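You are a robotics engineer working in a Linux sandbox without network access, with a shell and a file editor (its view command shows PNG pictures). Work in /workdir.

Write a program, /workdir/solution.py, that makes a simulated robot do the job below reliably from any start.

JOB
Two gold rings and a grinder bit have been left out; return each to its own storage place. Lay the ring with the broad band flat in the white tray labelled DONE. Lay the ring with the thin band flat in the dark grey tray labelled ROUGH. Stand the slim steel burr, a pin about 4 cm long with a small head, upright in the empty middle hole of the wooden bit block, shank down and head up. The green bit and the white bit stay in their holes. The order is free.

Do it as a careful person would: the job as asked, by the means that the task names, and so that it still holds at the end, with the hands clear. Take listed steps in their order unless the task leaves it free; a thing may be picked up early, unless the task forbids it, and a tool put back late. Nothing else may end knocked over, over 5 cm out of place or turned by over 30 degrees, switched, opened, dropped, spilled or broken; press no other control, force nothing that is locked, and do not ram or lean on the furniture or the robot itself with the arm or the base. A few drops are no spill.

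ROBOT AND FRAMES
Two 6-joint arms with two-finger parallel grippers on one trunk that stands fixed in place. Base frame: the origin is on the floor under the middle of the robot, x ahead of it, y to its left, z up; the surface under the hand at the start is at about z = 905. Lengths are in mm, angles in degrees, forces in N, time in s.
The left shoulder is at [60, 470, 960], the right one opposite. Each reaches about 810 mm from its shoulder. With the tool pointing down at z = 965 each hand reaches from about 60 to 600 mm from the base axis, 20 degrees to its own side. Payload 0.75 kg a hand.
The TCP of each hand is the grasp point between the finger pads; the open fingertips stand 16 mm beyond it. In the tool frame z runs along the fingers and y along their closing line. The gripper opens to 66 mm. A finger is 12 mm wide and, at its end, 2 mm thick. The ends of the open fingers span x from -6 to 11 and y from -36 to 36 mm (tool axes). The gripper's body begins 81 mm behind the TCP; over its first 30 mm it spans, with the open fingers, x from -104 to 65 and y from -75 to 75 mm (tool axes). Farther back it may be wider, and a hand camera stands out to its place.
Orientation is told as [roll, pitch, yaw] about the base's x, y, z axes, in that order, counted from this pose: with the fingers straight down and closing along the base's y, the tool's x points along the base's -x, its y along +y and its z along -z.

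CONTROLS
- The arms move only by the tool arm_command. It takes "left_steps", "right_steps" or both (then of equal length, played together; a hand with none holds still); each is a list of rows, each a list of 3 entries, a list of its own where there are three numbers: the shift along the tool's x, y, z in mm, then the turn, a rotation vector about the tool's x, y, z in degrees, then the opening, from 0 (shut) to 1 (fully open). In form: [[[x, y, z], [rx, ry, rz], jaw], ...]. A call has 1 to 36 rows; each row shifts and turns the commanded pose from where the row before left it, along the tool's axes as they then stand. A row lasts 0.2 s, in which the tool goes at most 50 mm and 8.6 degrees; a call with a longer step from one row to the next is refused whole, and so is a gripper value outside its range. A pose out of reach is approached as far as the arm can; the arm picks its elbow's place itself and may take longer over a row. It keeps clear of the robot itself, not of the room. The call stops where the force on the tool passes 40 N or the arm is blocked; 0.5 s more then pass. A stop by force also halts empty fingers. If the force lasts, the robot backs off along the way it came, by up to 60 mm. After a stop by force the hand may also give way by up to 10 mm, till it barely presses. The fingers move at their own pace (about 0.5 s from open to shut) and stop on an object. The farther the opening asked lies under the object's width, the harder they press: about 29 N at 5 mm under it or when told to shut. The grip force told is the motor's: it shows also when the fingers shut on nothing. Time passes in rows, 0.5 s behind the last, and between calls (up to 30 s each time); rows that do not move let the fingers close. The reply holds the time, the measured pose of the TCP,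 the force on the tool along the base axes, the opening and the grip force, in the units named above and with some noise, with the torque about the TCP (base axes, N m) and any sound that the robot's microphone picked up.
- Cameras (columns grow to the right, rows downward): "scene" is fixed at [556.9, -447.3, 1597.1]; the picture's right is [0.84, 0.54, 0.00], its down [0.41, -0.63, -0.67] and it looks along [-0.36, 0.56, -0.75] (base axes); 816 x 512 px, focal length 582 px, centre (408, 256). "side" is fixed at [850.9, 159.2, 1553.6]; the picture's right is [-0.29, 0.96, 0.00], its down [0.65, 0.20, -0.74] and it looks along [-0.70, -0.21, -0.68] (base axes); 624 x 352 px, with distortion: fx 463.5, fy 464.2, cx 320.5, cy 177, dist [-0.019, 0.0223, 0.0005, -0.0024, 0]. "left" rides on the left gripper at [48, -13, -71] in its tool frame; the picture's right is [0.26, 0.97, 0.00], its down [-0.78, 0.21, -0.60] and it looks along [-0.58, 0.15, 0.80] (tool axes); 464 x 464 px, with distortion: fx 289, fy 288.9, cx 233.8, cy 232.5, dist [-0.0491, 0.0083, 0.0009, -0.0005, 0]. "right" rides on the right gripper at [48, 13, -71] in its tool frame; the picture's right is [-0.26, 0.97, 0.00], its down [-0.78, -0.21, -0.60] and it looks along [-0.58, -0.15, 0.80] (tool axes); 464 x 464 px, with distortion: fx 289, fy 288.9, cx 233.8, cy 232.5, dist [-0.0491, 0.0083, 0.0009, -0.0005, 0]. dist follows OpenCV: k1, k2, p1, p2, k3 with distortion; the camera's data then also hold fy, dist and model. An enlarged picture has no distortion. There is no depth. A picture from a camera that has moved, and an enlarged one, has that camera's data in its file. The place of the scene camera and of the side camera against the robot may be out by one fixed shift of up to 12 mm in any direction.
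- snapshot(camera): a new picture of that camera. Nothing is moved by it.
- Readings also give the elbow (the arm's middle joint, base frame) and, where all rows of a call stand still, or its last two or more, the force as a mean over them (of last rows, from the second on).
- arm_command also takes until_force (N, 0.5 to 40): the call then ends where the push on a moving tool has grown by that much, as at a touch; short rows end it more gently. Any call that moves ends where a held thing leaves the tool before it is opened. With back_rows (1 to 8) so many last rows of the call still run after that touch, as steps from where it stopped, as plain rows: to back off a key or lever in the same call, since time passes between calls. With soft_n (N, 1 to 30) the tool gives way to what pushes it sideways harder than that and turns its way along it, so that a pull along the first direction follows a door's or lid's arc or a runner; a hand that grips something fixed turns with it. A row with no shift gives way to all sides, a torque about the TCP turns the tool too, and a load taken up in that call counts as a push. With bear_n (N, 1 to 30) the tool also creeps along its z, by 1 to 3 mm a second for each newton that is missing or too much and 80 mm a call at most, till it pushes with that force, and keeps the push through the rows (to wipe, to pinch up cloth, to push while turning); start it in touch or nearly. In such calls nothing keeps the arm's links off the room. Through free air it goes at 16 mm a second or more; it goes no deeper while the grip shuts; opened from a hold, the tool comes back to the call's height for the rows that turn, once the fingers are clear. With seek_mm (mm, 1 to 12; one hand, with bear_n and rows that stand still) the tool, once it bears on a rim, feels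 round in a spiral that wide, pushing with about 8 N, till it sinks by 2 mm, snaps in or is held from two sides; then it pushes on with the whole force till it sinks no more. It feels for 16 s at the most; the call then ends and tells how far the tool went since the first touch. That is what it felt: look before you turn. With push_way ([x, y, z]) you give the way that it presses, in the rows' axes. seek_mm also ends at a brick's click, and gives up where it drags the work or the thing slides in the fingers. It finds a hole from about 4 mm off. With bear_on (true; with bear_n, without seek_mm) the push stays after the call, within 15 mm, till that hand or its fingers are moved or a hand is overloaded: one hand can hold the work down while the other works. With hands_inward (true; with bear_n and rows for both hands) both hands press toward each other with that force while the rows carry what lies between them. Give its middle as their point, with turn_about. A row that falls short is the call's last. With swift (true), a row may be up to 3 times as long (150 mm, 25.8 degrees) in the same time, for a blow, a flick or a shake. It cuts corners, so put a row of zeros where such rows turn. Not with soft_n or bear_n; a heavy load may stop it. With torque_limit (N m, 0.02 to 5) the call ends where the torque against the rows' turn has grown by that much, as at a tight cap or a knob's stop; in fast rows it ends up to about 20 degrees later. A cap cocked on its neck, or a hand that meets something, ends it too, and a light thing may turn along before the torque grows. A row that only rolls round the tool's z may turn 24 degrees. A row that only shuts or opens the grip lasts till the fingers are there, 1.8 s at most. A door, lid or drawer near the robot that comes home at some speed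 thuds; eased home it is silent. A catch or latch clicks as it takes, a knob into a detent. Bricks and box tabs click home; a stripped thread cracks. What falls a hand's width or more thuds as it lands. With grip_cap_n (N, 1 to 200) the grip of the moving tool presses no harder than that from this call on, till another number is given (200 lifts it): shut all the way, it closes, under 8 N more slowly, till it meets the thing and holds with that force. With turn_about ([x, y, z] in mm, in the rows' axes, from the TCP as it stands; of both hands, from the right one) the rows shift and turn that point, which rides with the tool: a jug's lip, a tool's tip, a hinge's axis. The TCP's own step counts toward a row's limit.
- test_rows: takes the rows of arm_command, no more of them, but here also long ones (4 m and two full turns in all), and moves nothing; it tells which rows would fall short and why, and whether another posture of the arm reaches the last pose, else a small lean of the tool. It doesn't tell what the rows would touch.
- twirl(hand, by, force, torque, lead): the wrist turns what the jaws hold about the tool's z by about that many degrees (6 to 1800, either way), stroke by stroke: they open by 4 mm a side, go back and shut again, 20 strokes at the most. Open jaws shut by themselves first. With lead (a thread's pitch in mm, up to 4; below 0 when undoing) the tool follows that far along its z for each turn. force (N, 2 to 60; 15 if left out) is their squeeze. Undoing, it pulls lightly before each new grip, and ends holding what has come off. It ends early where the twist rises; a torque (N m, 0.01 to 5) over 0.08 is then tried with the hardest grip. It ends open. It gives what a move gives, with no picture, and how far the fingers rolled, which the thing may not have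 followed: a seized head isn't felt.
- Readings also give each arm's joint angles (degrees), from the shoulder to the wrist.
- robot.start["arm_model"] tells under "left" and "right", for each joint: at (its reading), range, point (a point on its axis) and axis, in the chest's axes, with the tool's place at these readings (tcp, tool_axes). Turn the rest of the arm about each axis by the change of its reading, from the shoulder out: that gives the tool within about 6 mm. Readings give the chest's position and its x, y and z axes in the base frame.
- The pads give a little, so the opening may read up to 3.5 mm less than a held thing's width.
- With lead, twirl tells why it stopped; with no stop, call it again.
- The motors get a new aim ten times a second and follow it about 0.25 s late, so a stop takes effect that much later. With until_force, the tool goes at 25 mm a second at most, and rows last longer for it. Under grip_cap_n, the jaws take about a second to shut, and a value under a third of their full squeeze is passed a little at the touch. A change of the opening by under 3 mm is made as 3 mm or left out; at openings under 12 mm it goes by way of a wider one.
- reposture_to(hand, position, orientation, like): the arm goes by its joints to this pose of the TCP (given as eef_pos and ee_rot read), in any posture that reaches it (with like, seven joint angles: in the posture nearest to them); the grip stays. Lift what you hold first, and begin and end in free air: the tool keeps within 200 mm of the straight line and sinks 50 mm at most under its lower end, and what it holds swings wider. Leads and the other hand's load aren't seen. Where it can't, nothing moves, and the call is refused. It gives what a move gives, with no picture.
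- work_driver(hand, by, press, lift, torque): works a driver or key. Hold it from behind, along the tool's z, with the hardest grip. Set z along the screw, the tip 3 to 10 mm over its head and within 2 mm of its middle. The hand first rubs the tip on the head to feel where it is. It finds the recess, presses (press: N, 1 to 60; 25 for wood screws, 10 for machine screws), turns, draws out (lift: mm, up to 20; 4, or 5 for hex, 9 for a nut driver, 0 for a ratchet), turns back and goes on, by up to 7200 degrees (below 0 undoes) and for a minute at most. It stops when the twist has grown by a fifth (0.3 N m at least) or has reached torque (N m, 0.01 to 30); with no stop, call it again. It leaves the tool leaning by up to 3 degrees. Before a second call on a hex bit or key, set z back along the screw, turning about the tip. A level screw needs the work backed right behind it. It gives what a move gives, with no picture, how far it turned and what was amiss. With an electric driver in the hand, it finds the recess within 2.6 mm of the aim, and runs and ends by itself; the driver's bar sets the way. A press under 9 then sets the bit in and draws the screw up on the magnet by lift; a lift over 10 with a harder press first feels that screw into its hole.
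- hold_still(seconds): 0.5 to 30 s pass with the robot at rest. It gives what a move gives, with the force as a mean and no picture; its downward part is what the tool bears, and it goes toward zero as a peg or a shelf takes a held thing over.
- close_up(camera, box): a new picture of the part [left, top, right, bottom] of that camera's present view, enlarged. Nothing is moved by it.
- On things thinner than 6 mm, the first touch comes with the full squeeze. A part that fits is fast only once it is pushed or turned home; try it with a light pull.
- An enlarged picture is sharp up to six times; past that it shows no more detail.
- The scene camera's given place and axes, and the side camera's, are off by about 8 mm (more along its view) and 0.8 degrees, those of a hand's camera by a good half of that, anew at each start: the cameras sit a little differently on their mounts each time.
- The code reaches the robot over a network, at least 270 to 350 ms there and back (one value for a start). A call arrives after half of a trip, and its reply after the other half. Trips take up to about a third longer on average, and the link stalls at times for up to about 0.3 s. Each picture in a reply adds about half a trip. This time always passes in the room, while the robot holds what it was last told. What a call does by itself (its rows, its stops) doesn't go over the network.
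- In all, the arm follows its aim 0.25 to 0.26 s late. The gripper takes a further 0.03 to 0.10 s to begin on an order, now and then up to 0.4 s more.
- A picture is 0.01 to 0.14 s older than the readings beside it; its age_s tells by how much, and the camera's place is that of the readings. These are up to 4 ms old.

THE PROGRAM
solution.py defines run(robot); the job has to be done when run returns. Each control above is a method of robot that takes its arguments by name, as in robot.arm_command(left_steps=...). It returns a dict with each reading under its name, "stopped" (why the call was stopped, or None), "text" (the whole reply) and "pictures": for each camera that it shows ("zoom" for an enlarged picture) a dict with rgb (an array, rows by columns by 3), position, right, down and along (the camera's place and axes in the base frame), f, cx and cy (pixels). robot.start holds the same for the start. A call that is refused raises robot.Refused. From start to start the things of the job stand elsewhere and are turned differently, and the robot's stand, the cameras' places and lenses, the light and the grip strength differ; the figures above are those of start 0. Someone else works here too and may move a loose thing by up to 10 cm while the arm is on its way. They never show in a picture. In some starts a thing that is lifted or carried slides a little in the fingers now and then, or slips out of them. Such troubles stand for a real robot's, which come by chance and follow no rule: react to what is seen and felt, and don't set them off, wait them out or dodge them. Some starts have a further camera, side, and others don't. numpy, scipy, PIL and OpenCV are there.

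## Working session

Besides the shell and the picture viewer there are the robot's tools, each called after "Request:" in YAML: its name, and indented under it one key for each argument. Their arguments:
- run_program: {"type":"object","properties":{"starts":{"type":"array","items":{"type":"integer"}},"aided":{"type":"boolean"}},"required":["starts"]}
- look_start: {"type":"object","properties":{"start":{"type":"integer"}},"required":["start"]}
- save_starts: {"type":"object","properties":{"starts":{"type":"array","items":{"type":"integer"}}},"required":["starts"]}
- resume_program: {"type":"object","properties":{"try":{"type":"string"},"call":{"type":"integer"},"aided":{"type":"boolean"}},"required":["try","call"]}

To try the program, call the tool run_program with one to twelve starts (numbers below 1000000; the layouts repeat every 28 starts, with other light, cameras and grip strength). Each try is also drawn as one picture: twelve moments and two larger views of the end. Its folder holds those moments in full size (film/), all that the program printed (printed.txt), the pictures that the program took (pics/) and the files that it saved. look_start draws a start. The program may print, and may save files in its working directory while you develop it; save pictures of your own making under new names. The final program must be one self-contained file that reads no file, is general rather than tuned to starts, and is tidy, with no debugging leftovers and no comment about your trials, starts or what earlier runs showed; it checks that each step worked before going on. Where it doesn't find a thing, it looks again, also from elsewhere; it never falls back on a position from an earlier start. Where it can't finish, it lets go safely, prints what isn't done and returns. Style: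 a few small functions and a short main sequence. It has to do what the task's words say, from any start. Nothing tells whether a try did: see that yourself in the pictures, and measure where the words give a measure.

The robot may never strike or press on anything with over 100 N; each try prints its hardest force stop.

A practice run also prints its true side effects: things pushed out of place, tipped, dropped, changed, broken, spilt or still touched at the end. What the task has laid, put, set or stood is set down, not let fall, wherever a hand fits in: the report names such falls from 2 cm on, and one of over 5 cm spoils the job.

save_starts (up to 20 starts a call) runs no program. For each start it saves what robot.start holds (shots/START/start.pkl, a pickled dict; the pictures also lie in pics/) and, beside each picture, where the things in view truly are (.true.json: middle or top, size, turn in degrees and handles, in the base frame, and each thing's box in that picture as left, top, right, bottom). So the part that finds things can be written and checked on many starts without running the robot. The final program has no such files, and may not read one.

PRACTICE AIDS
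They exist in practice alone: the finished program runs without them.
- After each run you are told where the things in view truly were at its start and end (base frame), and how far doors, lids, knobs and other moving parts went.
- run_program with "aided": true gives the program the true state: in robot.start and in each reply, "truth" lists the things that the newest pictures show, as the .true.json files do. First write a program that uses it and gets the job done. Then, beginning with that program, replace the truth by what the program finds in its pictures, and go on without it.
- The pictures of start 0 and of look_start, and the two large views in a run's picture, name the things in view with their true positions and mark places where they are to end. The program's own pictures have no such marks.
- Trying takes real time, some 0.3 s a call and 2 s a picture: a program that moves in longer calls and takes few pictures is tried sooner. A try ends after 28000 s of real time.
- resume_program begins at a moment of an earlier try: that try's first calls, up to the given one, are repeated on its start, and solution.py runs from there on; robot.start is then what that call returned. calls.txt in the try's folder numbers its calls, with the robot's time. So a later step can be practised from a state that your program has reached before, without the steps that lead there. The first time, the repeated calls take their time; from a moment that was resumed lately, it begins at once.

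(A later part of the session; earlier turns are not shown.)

Request:
run_program:
  starts: [3000,3001,3002,3003,3004,3005,3006,3007,3008,3009,3010,3011]

```text
start 3000: the program ran to its end; ended at 592 s after 344 calls; force stops 0; side effects: none; picture: runs/041_start3000/film.png
truly, at the start (base frame, mm): broad cast ring middle [348.0, 95.0, 908.0], turned -103.0 degrees; white ring tray top [352.0, 249.0, 908.0], turned 132.0 degrees; rough ring middle [336.0, -53.0, 907.0], turned -91.0 degrees; grey ring tray top [432.0, 7.0, 908.0], turned 2.0 degrees; steel burr bit middle [389.0, -100.0, 908.0], turned 90.0 degrees; bit block middle hole top [366.0, -191.0, 915.0], turned 107.0 degrees; white felt bob middle [357.0, -162.0, 935.0], turned 107.0 degrees; green rubber point middle [375.0, -218.0, 936.0], turned 107.0 degrees; wooden bit block middle [366.0, -191.0, 915.0], turned 107.0 degrees; white ring tray middle [352.0, 249.0, 913.0], turned 132.0 degrees; grey ring tray middle [432.0, 7.0, 913.0], turned 2.0 degrees; blow gun trigger middle [572.0, -213.0, 914.0], turned to -0.0 degrees (shut 0.0, open 14.0); blue blow gun middle [596.0, -185.0, 914.0], turned 90.0 degrees; wooden ring stick middle [568.0, 60.0, 916.0], turned 94.0 degrees; red rouge bar middle [650.0, -10.0, 916.0], turned 100.0 degrees; blue blow gun hose middle [668.0, -298.0, 910.0]
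truly, at the end (base frame, mm): broad cast ring middle [353.0, 253.0, 912.0], turned -82.0 degrees; white ring tray top [355.0, 252.0, 908.0], turned 132.0 degrees; rough ring middle [415.0, 18.0, 911.0], turned -53.0 degrees; grey ring tray top [432.0, 6.0, 908.0], turned 2.0 degrees; steel burr bit middle [367.0, -191.0, 934.0], turned 22.0 degrees; bit block middle hole top [365.0, -191.0, 915.0], turned 107.0 degrees; white ring tray middle [355.0, 252.0, 913.0], turned 132.0 degrees; green rubber point middle [375.0, -218.0, 936.0], turned 107.0 degrees; wooden bit block middle [365.0, -191.0, 915.0], turned 107.0 degrees; white felt bob middle [357.0, -162.0, 935.0], turned 107.0 degrees; red air cock middle [608.0, -520.0, 967.0], turned to 90.0 degrees (shut 0.0, open 90.0); blow gun trigger middle [572.0, -213.0, 914.0], turned to -0.0 degrees (shut 0.0, open 14.0); blue blow gun middle [596.0, -185.0, 914.0], turned 90.0 degrees
truly, parts that move: blow gun trigger turns from 0 (shut) to 14 (open) degrees: -0 at the start, -0 to -0 on the way, -0 at the end; red air cock turns from 0 (shut) to 90 (open) degrees: 90 at the start, 90 to 90 on the way, 90 at the end; bench scale tare button slides from 0 (shut) to 2 (open) mm: -0 at the start, -0 to -0 on the way, -0 at the end
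Note: what was taken for the white tray is the grey tray.
Note: what was taken for the broad ring is the thin ring.
Note: the thin ring was not gripped.

start 3001: the program ran to its end; ended at 551 s after 311 calls; force stops 0; side effects: none; picture: runs/041_start3001/film.png
truly, at the start (base frame, mm): broad cast ring middle [271.0, 76.0, 908.0], turned 84.0 degrees; white ring tray top [402.0, 178.0, 908.0], turned 20.0 degrees; rough ring middle [239.0, -37.0, 907.0], turned -100.0 degrees; grey ring tray top [364.0, -43.0, 908.0], turned -81.0 degrees; steel burr bit middle [339.0, -150.0, 908.0], turned 90.0 degrees; bit block middle hole top [285.0, -253.0, 915.0], turned 123.0 degrees; white felt bob middle [269.0, -228.0, 935.0], turned 123.0 degrees; green rubber point middle [302.0, -277.0, 936.0], turned 123.0 degrees; wooden bit block middle [285.0, -253.0, 915.0], turned 123.0 degrees; grey ring tray middle [364.0, -43.0, 913.0], turned -81.0 degrees; white ring tray middle [402.0, 178.0, 913.0], turned 20.0 degrees; blow gun trigger middle [522.0, -263.0, 914.0], turned to -0.0 degrees (shut 0.0, open 14.0); blue blow gun middle [546.0, -235.0, 914.0], turned 90.0 degrees; wooden ring stick middle [518.0, 10.0, 916.0], turned 94.0 degrees; red rouge bar middle [600.0, -60.0, 916.0], turned 100.0 degrees; steel ring peg middle [650.0, -150.0, 947.0], turned 90.0 degrees
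truly, at the end (base frame, mm): broad cast ring middle [388.0, 183.0, 912.0], turned 98.0 degrees; white ring tray top [401.0, 176.0, 908.0], turned 20.0 degrees; rough ring middle [363.0, -40.0, 911.0], turned -137.0 degrees; grey ring tray top [363.0, -41.0, 908.0], turned -81.0 degrees; steel burr bit middle [283.0, -253.0, 934.0], turned 150.0 degrees; bit block middle hole top [284.0, -253.0, 915.0], turned 123.0 degrees; green rubber point middle [300.0, -277.0, 936.0], turned 123.0 degrees; white felt bob middle [267.0, -228.0, 935.0], turned 123.0 degrees; wooden bit block middle [284.0, -253.0, 915.0], turned 123.0 degrees; white ring tray middle [401.0, 176.0, 913.0], turned 20.0 degrees; blow gun trigger middle [522.0, -263.0, 914.0], turned to -0.0 degrees (shut 0.0, open 14.0); bench scale tare button middle [534.0, 475.0, 924.0], slid to -0.0 (shut 0.0, open 2.0); blue blow gun middle [546.0, -235.0, 914.0], turned 90.0 degrees; red air cock middle [558.0, -570.0, 967.0], turned to 90.0 degrees (shut 0.0, open 90.0); grey ring tray middle [363.0, -41.0, 913.0], turned -81.0 degrees; blue blow gun hose middle [618.0, -348.0, 910.0]
truly, parts that move: blow gun trigger turns from 0 (shut) to 14 (open) degrees: -0 at the start, -0 to -0 on the way, -0 at the end; red air cock turns from 0 (shut) to 90 (open) degrees: 90 at the start, 90 to 90 on the way, 90 at the end; bench scale tare button slides from 0 (shut) to 2 (open) mm: -0 at the start, -0 to -0 on the way, -0 at the end
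Note: what was taken for the white tray is the grey tray.

start 3002: the program ran to its end; ended at 601 s after 345 calls; force stops 0; side effects: none; picture: runs/041_start3002/film.png
truly, at the start (base frame, mm): broad cast ring middle [342.0, 54.0, 908.0], turned -52.0 degrees; white ring tray top [354.0, 338.0, 908.0], turned -147.0 degrees; rough ring middle [320.0, 6.0, 907.0], turned 119.0 degrees; grey ring tray top [440.0, 50.0, 908.0], turned 90.0 degrees; steel burr bit middle [339.0, -50.0, 908.0], turned 90.0 degrees; bit block middle hole top [452.0, -168.0, 915.0], turned 142.0 degrees; white felt bob middle [428.0, -149.0, 935.0], turned 142.0 degrees; wooden bit block middle [452.0, -168.0, 915.0], turned 142.0 degrees; white ring tray middle [354.0, 338.0, 913.0], turned -147.0 degrees; green rubber point middle [475.0, -185.0, 936.0], turned 142.0 degrees; grey ring tray middle [440.0, 50.0, 913.0], turned 90.0 degrees; blow gun trigger middle [522.0, -163.0, 914.0], turned to -0.0 degrees (shut 0.0, open 14.0); wooden ring stick middle [518.0, 110.0, 916.0], turned 94.0 degrees; blue blow gun middle [546.0, -135.0, 914.0], turned 90.0 degrees; yellow polishing cloth middle [602.0, 252.0, 906.0], its own corners [[690.0, 168.0, 906.0], [686.0, 335.0, 907.0], [519.0, 333.0, 908.0], [522.0, 167.0, 906.0]], 100% lying open; red rouge bar middle [600.0, 40.0, 916.0], turned 100.0 degrees
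truly, at the end (base frame, mm): broad cast ring middle [350.0, 339.0, 912.0], turned -45.0 degrees; white ring tray top [355.0, 336.0, 908.0], turned -147.0 degrees; rough ring middle [442.0, 51.0, 911.0], turned 133.0 degrees; grey ring tray top [438.0, 49.0, 908.0], turned 90.0 degrees; steel burr bit middle [453.0, -167.0, 934.0], turned 156.0 degrees; bit block middle hole top [453.0, -167.0, 915.0], turned 142.0 degrees; white ring tray middle [355.0, 336.0, 913.0], turned -147.0 degrees; white felt bob middle [429.0, -148.0, 935.0], turned 142.0 degrees; green rubber point middle [476.0, -184.0, 936.0], turned 142.0 degrees; wooden bit block middle [453.0, -167.0, 915.0], turned 142.0 degrees; red air cock middle [558.0, -470.0, 967.0], turned to 90.0 degrees (shut 0.0, open 90.0); blow gun trigger middle [522.0, -163.0, 914.0], turned to -0.0 degrees (shut 0.0, open 14.0); blue blow gun middle [546.0, -135.0, 914.0], turned 90.0 degrees; yellow polishing cloth middle [602.0, 252.0, 906.0], its own corners [[690.0, 168.0, 906.0], [686.0, 335.0, 907.0], [519.0, 333.0, 908.0], [522.0, 167.0, 906.0]], 100% lying open; vice jaw middle [232.0, -770.0, 975.0], slid to -0.0 (shut 0.0, open 80.0); cotton polishing mop middle [560.0, -656.0, 1020.0], turned to 0.0 degrees (shut 0.0, open 360.0)
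truly, parts that move: blow gun trigger turns from 0 (shut) to 14 (open) degrees: -0 at the start, -0 to -0 on the way, -0 at the end; red air cock turns from 0 (shut) to 90 (open) degrees: 90 at the start, 90 to 90 on the way, 90 at the end; vice jaw slides from 0 (shut) to 80 (open) mm: -0 at the start, -0 to -0 on the way, -0 at the end; press ram slides from 0 (shut) to 42 (open) mm: 0 at the start, 0 to 0 on the way, 0 at the end; bench scale tare button slides from 0 (shut) to 2 (open) mm: -0 at the start, -0 to -0 on the way, -0 at the end; cotton polishing mop turns from 0 (shut) to 360 (open) degrees: 0 at the start, 0 to 0 on the way, 0 at the end
Note: what was taken for the broad ring is the thin ring.

start 3003: the program ran to its end; ended at 514 s after 278 calls; force stops 0; side effects: none; picture: runs/041_start3003/film.png
truly, at the start (base frame, mm): broad cast ring middle [274.0, 124.0, 908.0], turned -82.0 degrees; white ring tray top [403.0, 293.0, 908.0], turned 138.0 degrees; rough ring middle [364.0, -15.0, 907.0], turned -164.0 degrees; grey ring tray top [440.0, 0.0, 908.0], turned 90.0 degrees; steel burr bit middle [339.0, -100.0, 908.0], turned 90.0 degrees; bit block middle hole top [314.0, -254.0, 915.0], turned 33.0 degrees; white felt bob middle [339.0, -238.0, 935.0], turned 33.0 degrees; green rubber point middle [290.0, -271.0, 936.0], turned 33.0 degrees; wooden bit block middle [314.0, -254.0, 915.0], turned 33.0 degrees; grey ring tray middle [440.0, 0.0, 913.0], turned 90.0 degrees; white ring tray middle [403.0, 293.0, 913.0], turned 138.0 degrees; wooden ring stick middle [518.0, 60.0, 916.0], turned 94.0 degrees; blow gun trigger middle [522.0, -213.0, 914.0], turned to -0.0 degrees (shut 0.0, open 14.0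); blue blow gun middle [546.0, -185.0, 914.0], turned 90.0 degrees; red rouge bar middle [600.0, -10.0, 916.0], turned 100.0 degrees; yellow polishing cloth middle [602.0, 203.0, 906.0], its own corners [[690.0, 118.0, 906.0], [686.0, 286.0, 907.0], [519.0, 284.0, 908.0], [522.0, 117.0, 906.0]], 100% lying open
truly, at the end (base frame, mm): broad cast ring middle [401.0, 294.0, 912.0], turned -50.0 degrees; white ring tray top [403.0, 293.0, 908.0], turned 138.0 degrees; rough ring middle [440.0, -3.0, 911.0], turned 175.0 degrees; grey ring tray top [440.0, 0.0, 908.0], turned 90.0 degrees; steel burr bit middle [316.0, -253.0, 934.0], turned 171.0 degrees; bit block middle hole top [313.0, -253.0, 915.0], turned 33.0 degrees; green rubber point middle [290.0, -270.0, 935.0], turned 33.0 degrees; white felt bob middle [339.0, -237.0, 935.0], turned 33.0 degrees; wooden bit block middle [313.0, -253.0, 915.0], turned 33.0 degrees; white ring tray middle [403.0, 293.0, 913.0], turned 138.0 degrees; bench scale tare button middle [534.0, 525.0, 924.0], slid to -0.0 (shut 0.0, open 2.0); red air cock middle [558.0, -520.0, 967.0], turned to 90.0 degrees (shut 0.0, open 90.0); blow gun trigger middle [522.0, -213.0, 914.0], turned to -0.0 degrees (shut 0.0, open 14.0); blue blow gun middle [546.0, -185.0, 914.0], turned 90.0 degrees; blue blow gun hose middle [618.0, -298.0, 910.0]; yellow polishing cloth middle [602.0, 203.0, 906.0], its own corners [[690.0, 118.0, 906.0], [686.0, 286.0, 907.0], [519.0, 284.0, 908.0], [522.0, 117.0, 906.0]], 100% lying open
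truly, parts that move: blow gun trigger turns from 0 (shut) to 14 (open) degrees: -0 at the start, -0 to -0 on the way, -0 at the end; red air cock turns from 0 (shut) to 90 (open) degrees: 90 at the start, 90 to 90 on the way, 90 at the end; bench scale tare button slides from 0 (shut) to 2 (open) mm: -0 at the start, -0 to -0 on the way, -0 at the end; press ram slides from 0 (shut) to 42 (open) mm: 0 at the start, 0 to 0 on the way, 0 at the end
Note: what was taken for the white tray is the grey tray.
Note: what was taken for the broad ring is the thin ring.
Note: the left arm stopped in row 1 (left hand): the held thing left the tool; the commanded pose is now the measured one.

start 3004: the program ran to its end; ended at 552 s after 329 calls; force stops 0; side effects: none; picture: runs/041_start3004/film.png
truly, at the start (base frame, mm): broad cast ring middle [254.0, 128.0, 908.0], turned 66.0 degrees; white ring tray top [412.0, 274.0, 908.0], turned 86.0 degrees; rough ring middle [299.0, 10.0, 907.0], turned 64.0 degrees; grey ring tray top [411.0, -31.0, 908.0], turned -90.0 degrees; steel burr bit middle [339.0, -150.0, 908.0], turned 90.0 degrees; bit block middle hole top [435.0, -250.0, 915.0], turned -5.0 degrees; green rubber point middle [406.0, -249.0, 936.0], turned -5.0 degrees; grey ring tray middle [411.0, -31.0, 913.0], turned -90.0 degrees; white ring tray middle [412.0, 274.0, 913.0], turned 86.0 degrees; wooden bit block middle [435.0, -250.0, 915.0], turned -5.0 degrees; white felt bob middle [465.0, -252.0, 935.0], turned -5.0 degrees; wooden ring stick middle [518.0, 10.0, 916.0], turned 94.0 degrees; blow gun trigger middle [522.0, -263.0, 914.0], turned to -0.0 degrees (shut 0.0, open 14.0); blue blow gun middle [546.0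, -235.0, 914.0], turned 90.0 degrees; yellow polishing cloth middle [602.0, 152.0, 906.0], its own corners [[690.0, 68.0, 906.0], [686.0, 235.0, 907.0], [519.0, 233.0, 908.0], [522.0, 67.0, 906.0]], 100% lying open; red rouge bar middle [600.0, -60.0, 916.0], turned 100.0 degrees
truly, at the end (base frame, mm): broad cast ring middle [406.0, 274.0, 912.0], turned 108.0 degrees; white ring tray top [410.0, 270.0, 908.0], turned 85.0 degrees; rough ring middle [412.0, -47.0, 911.0], turned 52.0 degrees; grey ring tray top [411.0, -31.0, 908.0], turned -90.0 degrees; steel burr bit middle [435.0, -248.0, 934.0], turned 148.0 degrees; bit block middle hole top [435.0, -250.0, 915.0], turned -5.0 degrees; green rubber point middle [406.0, -248.0, 936.0], turned -5.0 degrees; white ring tray middle [410.0, 270.0, 913.0], turned 85.0 degrees; wooden bit block middle [435.0, -250.0, 915.0], turned -5.0 degrees; white felt bob middle [465.0, -252.0, 935.0], turned -5.0 degrees; blow gun trigger middle [522.0, -263.0, 914.0], turned to -0.0 degrees (shut 0.0, open 14.0); blue blow gun middle [546.0, -235.0, 914.0], turned 90.0 degrees; red air cock middle [558.0, -570.0, 967.0], turned to 90.0 degrees (shut 0.0, open 90.0); blue blow gun hose middle [618.0, -348.0, 910.0]; grey ring tray middle [411.0, -31.0, 913.0], turned -90.0 degrees; bench scale middle [620.0, 530.0, 914.0], turned -90.0 degrees
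truly, parts that move: blow gun trigger turns from 0 (shut) to 14 (open) degrees: -0 at the start, -0 to -0 on the way, -0 at the end; red air cock turns from 0 (shut) to 90 (open) degrees: 90 at the start, 90 to 90 on the way, 90 at the end; bench scale tare button slides from 0 (shut) to 2 (open) mm: -0 at the start, -0 to -0 on the way, -0 at the end; press ram slides from 0 (shut) to 42 (open) mm: 0 at the start, 0 to 0 on the way, 0 at the end
Note: what was taken for the white tray is the grey tray.
Note: what was taken for the broad ring is the thin ring.

start 3005: the program ran to its end; ended at 608 s after 333 calls; force stops 0; side effects: none; picture: runs/041_start3005/film.png
truly, at the start (base frame, mm): broad cast ring middle [271.0, 143.0, 908.0], turned 139.0 degrees; white ring tray top [393.0, 359.0, 908.0], turned -97.0 degrees; rough ring middle [283.0, 11.0, 907.0], turned 174.0 degrees; grey ring tray top [401.0, 149.0, 908.0], turned 148.0 degrees; steel burr bit middle [339.0, -50.0, 908.0], turned 90.0 degrees; bit block middle hole top [414.0, -149.0, 915.0], turned -76.0 degrees; green rubber point middle [406.0, -121.0, 936.0], turned -76.0 degrees; white ring tray middle [393.0, 359.0, 913.0], turned -97.0 degrees; grey ring tray middle [401.0, 149.0, 913.0], turned 148.0 degrees; white felt bob middle [421.0, -178.0, 935.0], turned -76.0 degrees; wooden bit block middle [414.0, -149.0, 915.0], turned -76.0 degrees; wooden ring stick middle [518.0, 110.0, 916.0], turned 94.0 degrees; yellow polishing cloth middle [602.0, 253.0, 906.0], its own corners [[690.0, 168.0, 906.0], [686.0, 336.0, 907.0], [519.0, 334.0, 908.0], [522.0, 167.0, 906.0]], 100% lying open; blow gun trigger middle [522.0, -163.0, 914.0], turned to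 -0.0 degrees (shut 0.0, open 14.0); blue blow gun middle [546.0, -135.0, 914.0], turned 90.0 degrees; red rouge bar middle [600.0, 40.0, 916.0], turned 100.0 degrees
truly, at the end (base frame, mm): broad cast ring middle [379.0, 357.0, 912.0], turned 156.0 degrees; white ring tray top [393.0, 359.0, 908.0], turned -97.0 degrees; rough ring middle [387.0, 155.0, 911.0], turned 166.0 degrees; grey ring tray top [401.0, 149.0, 908.0], turned 148.0 degrees; steel burr bit middle [412.0, -148.0, 934.0], turned 89.0 degrees; bit block middle hole top [413.0, -149.0, 915.0], turned -76.0 degrees; white ring tray middle [393.0, 359.0, 913.0], turned -97.0 degrees; white felt bob middle [420.0, -178.0, 935.0], turned -76.0 degrees; grey ring tray middle [401.0, 149.0, 913.0], turned 148.0 degrees; red air cock middle [558.0, -470.0, 967.0], turned to 90.0 degrees (shut 0.0, open 90.0); wooden bit block middle [413.0, -149.0, 915.0], turned -76.0 degrees; green rubber point middle [405.0, -121.0, 936.0], turned -76.0 degrees; bench scale tare button middle [534.0, 575.0, 924.0], slid to -0.0 (shut 0.0, open 2.0); blow gun trigger middle [522.0, -163.0, 914.0], turned to -0.0 degrees (shut 0.0, open 14.0); blue blow gun middle [546.0, -135.0, 914.0], turned 90.0 degrees; vice jaw middle [232.0, -770.0, 975.0], slid to -0.0 (shut 0.0, open 80.0)
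truly, parts that move: blow gun trigger turns from 0 (shut) to 14 (open) degrees: -0 at the start, -0 to -0 on the way, -0 at the end; red air cock turns from 0 (shut) to 90 (open) degrees: 90 at the start, 90 to 90 on the way, 90 at the end; vice jaw slides from 0 (shut) to 80 (open) mm: -0 at the start, -0 to -0 on the way, -0 at the end; bench scale tare button slides from 0 (shut) to 2 (open) mm: -0 at the start, -0 to -0 on the way, -0 at the end; press ram slides from 0 (shut) to 42 (open) mm: 0 at the start, 0 to 0 on the way, 0 at the end
Note: what was taken for the white tray is the grey tray.
Note: what was taken for the broad ring is the thin ring.

start 3006: the program ran to its end; ended at 568 s after 305 calls; force stops 0; side effects: none; picture: runs/041_start3006/film.png
truly, at the start (base frame, mm): broad cast ring middle [292.0, 137.0, 908.0], turned 7.0 degrees; white ring tray top [426.0, 277.0, 908.0], turned 29.0 degrees; rough ring middle [321.0, 15.0, 907.0], turned 98.0 degrees; grey ring tray top [402.0, 11.0, 908.0], turned 76.0 degrees; steel burr bit middle [339.0, -100.0, 908.0], turned 90.0 degrees; bit block middle hole top [308.0, -213.0, 915.0], turned 73.0 degrees; white felt bob middle [317.0, -184.0, 935.0], turned 73.0 degrees; green rubber point middle [300.0, -241.0, 936.0], turned 73.0 degrees; wooden bit block middle [308.0, -213.0, 915.0], turned 73.0 degrees; grey ring tray middle [402.0, 11.0, 913.0], turned 76.0 degrees; white ring tray middle [426.0, 277.0, 913.0], turned 29.0 degrees; wooden ring stick middle [518.0, 60.0, 916.0], turned 94.0 degrees; blow gun trigger middle [522.0, -213.0, 914.0], turned to -0.0 degrees (shut 0.0, open 14.0); blue blow gun middle [546.0, -185.0, 914.0], turned 90.0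 degrees; red rouge bar middle [600.0, -10.0, 916.0], turned 100.0 degrees; yellow polishing cloth middle [602.0, 203.0, 906.0], its own corners [[690.0, 118.0, 906.0], [686.0, 286.0, 907.0], [519.0, 284.0, 908.0], [522.0, 117.0, 906.0]], 100% lying open
truly, at the end (base frame, mm): broad cast ring middle [424.0, 277.0, 912.0], turned 38.0 degrees; white ring tray top [426.0, 276.0, 908.0], turned 29.0 degrees; rough ring middle [401.0, 11.0, 911.0], turned 92.0 degrees; grey ring tray top [398.0, 9.0, 908.0], turned 76.0 degrees; steel burr bit middle [309.0, -211.0, 934.0], turned 45.0 degrees; bit block middle hole top [308.0, -213.0, 915.0], turned 72.0 degrees; green rubber point middle [298.0, -240.0, 936.0], turned 72.0 degrees; wooden bit block middle [308.0, -213.0, 915.0], turned 72.0 degrees; white felt bob middle [317.0, -184.0, 935.0], turned 72.0 degrees; white ring tray middle [426.0, 276.0, 913.0], turned 29.0 degrees; red air cock middle [558.0, -520.0, 967.0], turned to 90.0 degrees (shut 0.0, open 90.0); bench scale tare button middle [534.0, 525.0, 924.0], slid to -0.0 (shut 0.0, open 2.0); blow gun trigger middle [522.0, -213.0, 914.0], turned to -0.0 degrees (shut 0.0, open 14.0); blue blow gun middle [546.0, -185.0, 914.0], turned 90.0 degrees; blue blow gun hose middle [618.0, -298.0, 910.0]; yellow polishing cloth middle [602.0, 203.0, 906.0], its own corners [[690.0, 118.0, 906.0], [686.0, 286.0, 907.0], [519.0, 284.0, 908.0], [522.0, 117.0, 906.0]], 100% lying open
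truly, parts that move: blow gun trigger turns from 0 (shut) to 14 (open) degrees: -0 at the start, -0 to -0 on the way, -0 at the end; red air cock turns from 0 (shut) to 90 (open) degrees: 90 at the start, 90 to 90 on the way, 90 at the end; bench scale tare button slides from 0 (shut) to 2 (open) mm: -0 at the start, -0 to -0 on the way, -0 at the end; press ram slides from 0 (shut) to 42 (open) mm: 0 at the start, 0 to 0 on the way, 0 at the end
Note: what was taken for the white tray is the grey tray.

start 3007: the program ran to its end; ended at 637 s after 367 calls; force stops 0; side effects: none; picture: runs/041_start3007/film.png
truly, at the start (base frame, mm): broad cast ring middle [435.0, 101.0, 908.0], turned -15.0 degrees; white ring tray top [380.0, 277.0, 908.0], turned -44.0 degrees; rough ring middle [293.0, 84.0, 907.0], turned -54.0 degrees; grey ring tray top [398.0, -4.0, 908.0], turned 94.0 degrees; steel burr bit middle [339.0, -100.0, 908.0], turned 90.0 degrees; bit block middle hole top [446.0, -287.0, 915.0], turned 91.0 degrees; lot card middle [380.0, 760.0, 905.0], turned -94.0 degrees; grey ring tray middle [398.0, -4.0, 913.0], turned 94.0 degrees; white felt bob middle [446.0, -257.0, 935.0], turned 91.0 degrees; ink pad middle [580.0, 840.0, 913.0], turned -90.0 degrees; wooden bit block middle [446.0, -287.0, 915.0], turned 91.0 degrees; wooden ring stick middle [518.0, 60.0, 916.0], turned 94.0 degrees; green rubber point middle [447.0, -316.0, 936.0], turned 91.0 degrees; blow gun trigger middle [522.0, -213.0, 914.0], turned to -0.0 degrees (shut 0.0, open 14.0); bench scale tare button middle [534.0, 525.0, 924.0], slid to -0.0 (shut 0.0, open 2.0); blue blow gun middle [546.0, -185.0, 914.0], turned 90.0 degrees
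truly, at the end (base frame, mm): broad cast ring middle [374.0, 281.0, 912.0], turned 0.0 degrees; white ring tray top [380.0, 277.0, 908.0], turned -44.0 degrees; rough ring middle [397.0, -6.0, 911.0], turned -56.0 degrees; grey ring tray top [398.0, -5.0, 908.0], turned 94.0 degrees; steel burr bit middle [445.0, -286.0, 934.0], turned 103.0 degrees; bit block middle hole top [445.0, -287.0, 915.0], turned 91.0 degrees; white ring tray middle [380.0, 277.0, 913.0], turned -44.0 degrees; green rubber point middle [447.0, -315.0, 936.0], turned 91.0 degrees; white felt bob middle [445.0, -257.0, 935.0], turned 91.0 degrees; wooden bit block middle [445.0, -287.0, 915.0], turned 91.0 degrees; red air cock middle [558.0, -520.0, 967.0], turned to 90.0 degrees (shut 0.0, open 90.0); bench scale tare button middle [534.0, 525.0, 924.0], slid to -0.0 (shut 0.0, open 2.0); blow gun trigger middle [522.0, -213.0, 914.0], turned to -0.0 degrees (shut 0.0, open 14.0); blue blow gun middle [546.0, -185.0, 914.0], turned 90.0 degrees; blue blow gun hose middle [618.0, -298.0, 910.0]; yellow polishing cloth middle [602.0, 202.0, 906.0], its own corners [[690.0, 118.0, 906.0], [686.0, 285.0, 907.0], [519.0, 283.0, 908.0], [522.0, 117.0, 906.0]], 100% lying open
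truly, parts that move: blow gun trigger turns from 0 (shut) to 14 (open) degrees: -0 at the start, -0 to -0 on the way, -0 at the end; bench scale tare button slides from 0 (shut) to 2 (open) mm: -0 at the start, -0 to -0 on the way, -0 at the end; red air cock turns from 0 (shut) to 90 (open) degrees: 90 at the start, 90 to 90 on the way, 90 at the end
Note: what was taken for the white tray is the grey tray.
Note: what was taken for the broad ring is the thin ring.

start 3008: the program ran to its end; ended at 603 s after 337 calls; force stops 0; side effects: none; picture: runs/041_start3008/film.png
truly, at the start (base frame, mm): broad cast ring middle [334.0, 140.0, 908.0], turned 99.0 degrees; white ring tray top [340.0, 271.0, 908.0], turned 2.0 degrees; rough ring middle [336.0, -18.0, 907.0], turned 33.0 degrees; grey ring tray top [440.0, 0.0, 908.0], turned 90.0 degrees; steel burr bit middle [339.0, -100.0, 908.0], turned 90.0 degrees; bit block middle hole top [366.0, -235.0, 915.0], turned -29.0 degrees; green rubber point middle [340.0, -222.0, 936.0], turned -29.0 degrees; wooden bit block middle [366.0, -235.0, 915.0], turned -29.0 degrees; white felt bob middle [392.0, -249.0, 935.0], turned -29.0 degrees; white ring tray middle [340.0, 271.0, 913.0], turned 2.0 degrees; grey ring tray middle [440.0, 0.0, 913.0], turned 90.0 degrees; wooden ring stick middle [518.0, 60.0, 916.0], turned 94.0 degrees; blow gun trigger middle [522.0, -213.0, 914.0], turned to -0.0 degrees (shut 0.0, open 14.0); blue blow gun middle [546.0, -185.0, 914.0], turned 90.0 degrees; red rouge bar middle [600.0, -10.0, 916.0], turned 100.0 degrees; yellow polishing cloth middle [602.0, 202.0, 906.0], its own corners [[690.0, 118.0, 906.0], [686.0, 285.0, 907.0], [519.0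, 283.0, 908.0], [522.0, 117.0, 906.0]], 100% lying open
truly, at the end (base frame, mm): broad cast ring middle [341.0, 273.0, 912.0], turned 100.0 degrees; white ring tray top [342.0, 273.0, 908.0], turned 2.0 degrees; rough ring middle [440.0, -17.0, 911.0], turned 6.0 degrees; grey ring tray top [440.0, 0.0, 908.0], turned 90.0 degrees; steel burr bit middle [367.0, -233.0, 934.0], turned 94.0 degrees; bit block middle hole top [367.0, -235.0, 915.0], turned -29.0 degrees; white ring tray middle [342.0, 273.0, 913.0], turned 2.0 degrees; green rubber point middle [341.0, -221.0, 936.0], turned -29.0 degrees; white felt bob middle [393.0, -249.0, 935.0], turned -29.0 degrees; wooden bit block middle [367.0, -235.0, 915.0], turned -29.0 degrees; bench scale tare button middle [534.0, 525.0, 924.0], slid to -0.0 (shut 0.0, open 2.0); red air cock middle [558.0, -520.0, 967.0], turned to 90.0 degrees (shut 0.0, open 90.0); blow gun trigger middle [522.0, -213.0, 914.0], turned to -0.0 degrees (shut 0.0, open 14.0); blue blow gun middle [546.0, -185.0, 914.0], turned 90.0 degrees; blue blow gun hose middle [618.0, -298.0, 910.0]; yellow polishing cloth middle [602.0, 202.0, 906.0], its own corners [[690.0, 118.0, 906.0], [686.0, 285.0, 907.0], [519.0, 283.0, 908.0], [522.0, 117.0, 906.0]], 100% lying open
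truly, parts that move: blow gun trigger turns from 0 (shut) to 14 (open) degrees: -0 at the start, -0 to -0 on the way, -0 at the end; red air cock turns from 0 (shut) to 90 (open) degrees: 90 at the start, 90 to 90 on the way, 90 at the end; bench scale tare button slides from 0 (shut) to 2 (open) mm: -0 at the start, -0 to -0 on the way, -0 at the end; press ram slides from 0 (shut) to 42 (open) mm: 0 at the start, 0 to 0 on the way, 0 at the end
Note: what was taken for the broad ring is the thin ring.

start 3009: the program ran to its end; ended at 581 s after 331 calls; force stops 0; side effects: none; picture: runs/041_start3009/film.png
truly, at the start (base frame, mm): broad cast ring middle [323.0, 107.0, 908.0], turned 80.0 degrees; white ring tray top [394.0, 267.0, 908.0], turned 153.0 degrees; rough ring middle [272.0, -48.0, 907.0], turned 133.0 degrees; grey ring tray top [391.0, 2.0, 908.0], turned -85.0 degrees; steel burr bit middle [339.0, -100.0, 908.0], turned 90.0 degrees; bit block middle hole top [395.0, -288.0, 915.0], turned -41.0 degrees; grey ring tray middle [391.0, 2.0, 913.0], turned -85.0 degrees; green rubber point middle [372.0, -270.0, 936.0], turned -41.0 degrees; white ring tray middle [394.0, 267.0, 913.0], turned 153.0 degrees; wooden bit block middle [395.0, -288.0, 915.0], turned -41.0 degrees; white felt bob middle [418.0, -308.0, 935.0], turned -41.0 degrees; wooden ring stick middle [518.0, 60.0, 916.0], turned 94.0 degrees; blow gun trigger middle [522.0, -213.0, 914.0], turned to -0.0 degrees (shut 0.0, open 14.0); blue blow gun middle [546.0, -185.0, 914.0], turned 90.0 degrees; red rouge bar middle [600.0, -10.0, 916.0], turned 100.0 degrees; yellow polishing cloth middle [602.0, 202.0, 906.0], its own corners [[690.0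, 118.0, 906.0], [686.0, 285.0, 907.0], [519.0, 283.0, 908.0], [522.0, 117.0, 906.0]], 100% lying open
truly, at the end (base frame, mm): broad cast ring middle [391.0, 268.0, 912.0], turned 104.0 degrees; white ring tray top [394.0, 267.0, 908.0], turned 153.0 degrees; rough ring middle [386.0, -1.0, 911.0], turned 154.0 degrees; grey ring tray top [389.0, 0.0, 908.0], turned -85.0 degrees; steel burr bit middle [398.0, -287.0, 934.0], turned 7.0 degrees; bit block middle hole top [396.0, -287.0, 915.0], turned -41.0 degrees; green rubber point middle [374.0, -269.0, 936.0], turned -41.0 degrees; white felt bob middle [419.0, -307.0, 935.0], turned -41.0 degrees; wooden bit block middle [396.0, -287.0, 915.0], turned -41.0 degrees; white ring tray middle [394.0, 267.0, 913.0], turned 153.0 degrees; bench scale tare button middle [534.0, 525.0, 924.0], slid to -0.0 (shut 0.0, open 2.0); red air cock middle [558.0, -520.0, 967.0], turned to 90.0 degrees (shut 0.0, open 90.0); blow gun trigger middle [522.0, -213.0, 914.0], turned to -0.0 degrees (shut 0.0, open 14.0); blue blow gun middle [546.0, -185.0, 914.0], turned 90.0 degrees; blue blow gun hose middle [618.0, -298.0, 910.0]; yellow polishing cloth middle [602.0, 202.0, 906.0], its own corners [[690.0, 118.0, 906.0], [686.0, 285.0, 907.0], [519.0, 283.0, 908.0], [522.0, 117.0, 906.0]], 100% lying open
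truly, parts that move: blow gun trigger turns from 0 (shut) to 14 (open) degrees: -0 at the start, -0 to -0 on the way, -0 at the end; red air cock turns from 0 (shut) to 90 (open) degrees: 90 at the start, 90 to 90 on the way, 90 at the end; bench scale tare button slides from 0 (shut) to 2 (open) mm: -0 at the start, -0 to -0 on the way, -0 at the end; press ram slides from 0 (shut) to 42 (open) mm: 0 at the start, 0 to 0 on the way, 0 at the end
Note: what was taken for the white tray is the grey tray.

start 3010: the program ran to its end; ended at 438 s after 240 calls; force stops 0; side effects: none; picture: runs/041_start3010/film.png
truly, at the start (base frame, mm): broad cast ring middle [304.0, 95.0, 908.0], turned -17.0 degrees; white ring tray top [348.0, 253.0, 908.0], turned -113.0 degrees; rough ring middle [299.0, 51.0, 907.0], turned -94.0 degrees; grey ring tray top [440.0, 0.0, 908.0], turned 90.0 degrees; steel burr bit middle [339.0, -100.0, 908.0], turned 90.0 degrees; bit block middle hole top [362.0, -241.0, 915.0], turned 169.0 degrees; white ring tray middle [348.0, 253.0, 913.0], turned -113.0 degrees; white felt bob middle [333.0, -235.0, 935.0], turned 169.0 degrees; green rubber point middle [391.0, -245.0, 936.0], turned 169.0 degrees; wooden bit block middle [362.0, -241.0, 915.0], turned 169.0 degrees; grey ring tray middle [440.0, 0.0, 913.0], turned 90.0 degrees; wooden ring stick middle [518.0, 60.0, 916.0], turned 94.0 degrees; blow gun trigger middle [522.0, -213.0, 914.0], turned to -0.0 degrees (shut 0.0, open 14.0); blue blow gun middle [546.0, -185.0, 914.0], turned 90.0 degrees; yellow polishing cloth middle [602.0, 203.0, 906.0], its own corners [[690.0, 118.0, 906.0], [686.0, 286.0, 907.0], [519.0, 284.0, 908.0], [522.0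, 117.0, 906.0]], 100% lying open; red rouge bar middle [600.0, -10.0, 916.0], turned 100.0 degrees
truly, at the end (base frame, mm): broad cast ring middle [349.0, 254.0, 912.0], turned 6.0 degrees; white ring tray top [349.0, 255.0, 908.0], turned -112.0 degrees; rough ring middle [455.0, 23.0, 911.0], turned 29.0 degrees; grey ring tray top [440.0, 0.0, 908.0], turned 90.0 degrees; steel burr bit middle [363.0, -242.0, 934.0], turned 113.0 degrees; bit block middle hole top [362.0, -241.0, 915.0], turned 169.0 degrees; white felt bob middle [332.0, -235.0, 935.0], turned 169.0 degrees; green rubber point middle [390.0, -245.0, 936.0], turned 170.0 degrees; white ring tray middle [349.0, 255.0, 913.0], turned -112.0 degrees; wooden bit block middle [362.0, -241.0, 915.0], turned 169.0 degrees; red air cock middle [558.0, -520.0, 967.0], turned to 90.0 degrees (shut 0.0, open 90.0); bench scale tare button middle [534.0, 525.0, 924.0], slid to -0.0 (shut 0.0, open 2.0); blow gun trigger middle [522.0, -213.0, 914.0], turned to -0.0 degrees (shut 0.0, open 14.0); blue blow gun middle [546.0, -185.0, 914.0], turned 90.0 degrees; blue blow gun hose middle [618.0, -298.0, 910.0]; yellow polishing cloth middle [602.0, 203.0, 906.0], its own corners [[690.0, 118.0, 906.0], [686.0, 286.0, 907.0], [519.0, 284.0, 908.0], [522.0, 117.0, 906.0]], 100% lying open
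truly, parts that move: blow gun trigger turns from 0 (shut) to 14 (open) degrees: -0 at the start, -0 to -0 on the way, -0 at the end; red air cock turns from 0 (shut) to 90 (open) degrees: 90 at the start, 90 to 90 on the way, 90 at the end; bench scale tare button slides from 0 (shut) to 2 (open) mm: -0 at the start, -0 to -0 on the way, -0 at the end; press ram slides from 0 (shut) to 42 (open) mm: 0 at the start, 0 to 0 on the way, 0 at the end
Note: what was taken for the white tray is the grey tray.
Note: what was taken for the broad ring is the thin ring.
Note: the left arm stopped in row 13 (left hand): the held thing left the tool; the commanded pose is now the measured one.

start 3011: the program ran to its end; ended at 544 s after 301 calls; force stops 0; side effects: none; picture: runs/041_start3011/film.png
truly, at the start (base frame, mm): broad cast ring middle [245.0, 136.0, 908.0], turned 37.0 degrees; white ring tray top [356.0, 177.0, 908.0], turned 41.0 degrees; rough ring middle [231.0, 41.0, 907.0], turned -134.0 degrees; grey ring tray top [361.0, -5.0, 908.0], turned -55.0 degrees; steel burr bit middle [339.0, -150.0, 908.0], turned 90.0 degrees; bit block middle hole top [396.0, -266.0, 915.0], turned -177.0 degrees; white ring tray middle [356.0, 177.0, 913.0], turned 41.0 degrees; grey ring tray middle [361.0, -5.0, 913.0], turned -55.0 degrees; white felt bob middle [366.0, -267.0, 935.0], turned -178.0 degrees; green rubber point middle [425.0, -264.0, 936.0], turned -177.0 degrees; wooden bit block middle [396.0, -266.0, 915.0], turned -177.0 degrees; wooden ring stick middle [518.0, 10.0, 916.0], turned 94.0 degrees; blow gun trigger middle [522.0, -263.0, 914.0], turned to -0.0 degrees (shut 0.0, open 14.0); blue blow gun middle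 [546.0, -235.0, 914.0], turned 90.0 degrees; yellow polishing cloth middle [602.0, 152.0, 906.0], its own corners [[690.0, 68.0, 906.0], [686.0, 235.0, 907.0], [519.0, 233.0, 908.0], [522.0, 67.0, 906.0]], 100% lying open; red rouge bar middle [600.0, -60.0, 916.0], turned 100.0 degrees
truly, at the end (base frame, mm): broad cast ring middle [350.0, 176.0, 912.0], turned 51.0 degrees; white ring tray top [354.0, 176.0, 908.0], turned 41.0 degrees; rough ring middle [362.0, -13.0, 911.0], turned -153.0 degrees; grey ring tray top [365.0, -8.0, 908.0], turned -55.0 degrees; steel burr bit middle [396.0, -266.0, 934.0], turned 136.0 degrees; bit block middle hole top [396.0, -266.0, 915.0], turned -178.0 degrees; white felt bob middle [367.0, -267.0, 935.0], turned -178.0 degrees; wooden bit block middle [396.0, -266.0, 915.0], turned -178.0 degrees; green rubber point middle [425.0, -264.0, 936.0], turned -177.0 degrees; white ring tray middle [354.0, 176.0, 913.0], turned 41.0 degrees; bench scale tare button middle [534.0, 475.0, 924.0], slid to -0.0 (shut 0.0, open 2.0); blow gun trigger middle [522.0, -263.0, 914.0], turned to -0.0 degrees (shut 0.0, open 14.0); blue blow gun middle [546.0, -235.0, 914.0], turned 90.0 degrees; red air cock middle [558.0, -570.0, 967.0], turned to 90.0 degrees (shut 0.0, open 90.0); lot card middle [380.0, 710.0, 905.0], turned -94.0 degrees; blue blow gun hose middle [618.0, -348.0, 910.0]
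truly, parts that move: blow gun trigger turns from 0 (shut) to 14 (open) degrees: -0 at the start, -0 to -0 on the way, -0 at the end; red air cock turns from 0 (shut) to 90 (open) degrees: 90 at the start, 90 to 90 on the way, 90 at the end; bench scale tare button slides from 0 (shut) to 2 (open) mm: -0 at the start, -0 to -0 on the way, -0 at the end
```

```bash
cd /workdir && ls runs/041_start3010 runs/041_start3010/film && cat runs/041_start3010/printed.txt && grep -n -i "left the tool\|stopp" runs/041_start3010/calls.txt | head; tail -60 runs/041_start3010/calls.txt | cut -c1-220
```

```text
runs/041_start3010:
calls.txt
film
film.png
pics
printed.txt
solution.py

runs/041_start3010/film:
00_0s.png
01_20s.png
02_44s.png
03_81s.png
04_98s.png
05_145s.png
06_185s.png
07_218s.png
08_260s.png
09_310s.png
10_383s.png
11_438s.png
Note: what was taken for the white tray is the grey tray.
Note: what was taken for the broad ring is the thin ring.
Note: the left arm stopped in row 13 (left hand): the held thing left the tool; the commanded pose is now the measured one.
181 351.1 s close_up
182 351.6 s snapshot
183 352.3 s close_up
184 354.3 s arm_command
185 355.5 s arm_command
186 356.7 s arm_command
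187 357.9 s arm_command
188 359.1 s arm_command
189 360.3 s arm_command
190 361.5 s arm_command
191 362.7 s arm_command
192 363.9 s arm_command
193 365.1 s arm_command
194 366.3 s arm_command
195 368.3 s arm_command
196 368.6 s close_up
197 369.1 s close_up
198 371.3 s arm_command
199 371.6 s close_up
200 373.2 s arm_command
201 373.5 s close_up
202 374.9 s arm_command
203 376.1 s arm_command
204 377.3 s arm_command
205 378.5 s arm_command
206 379.7 s arm_command
207 380.9 s arm_command
208 382.1 s arm_command
209 383.3 s arm_command
210 384.5 s arm_command
211 385.7 s arm_command
212 386.0 s close_up
213 387.5 s arm_command
214 389.6 s arm_command
215 391.4 s arm_command
216 395.0 s arm_command
217 396.4 s arm_command
218 396.7 s close_up
219 400.2 s arm_command
220 401.6 s arm_command
221 404.2 s arm_command
222 405.6 s arm_command
223 405.9 s snapshot
224 408.2 s arm_command
225 409.6 s arm_command
226 409.9 s close_up
227 414.6 s arm_command
228 416.0 s arm_command
229 416.3 s snapshot
230 418.6 s arm_command
231 420.0 s arm_command
232 420.4 s close_up
233 423.5 s arm_command
234 427.1 s arm_command
235 428.5 s arm_command
236 431.1 s arm_command
237 432.5 s arm_command
238 432.8 s close_up
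239 436.3 s arm_command
240 437.7 s arm_command
```

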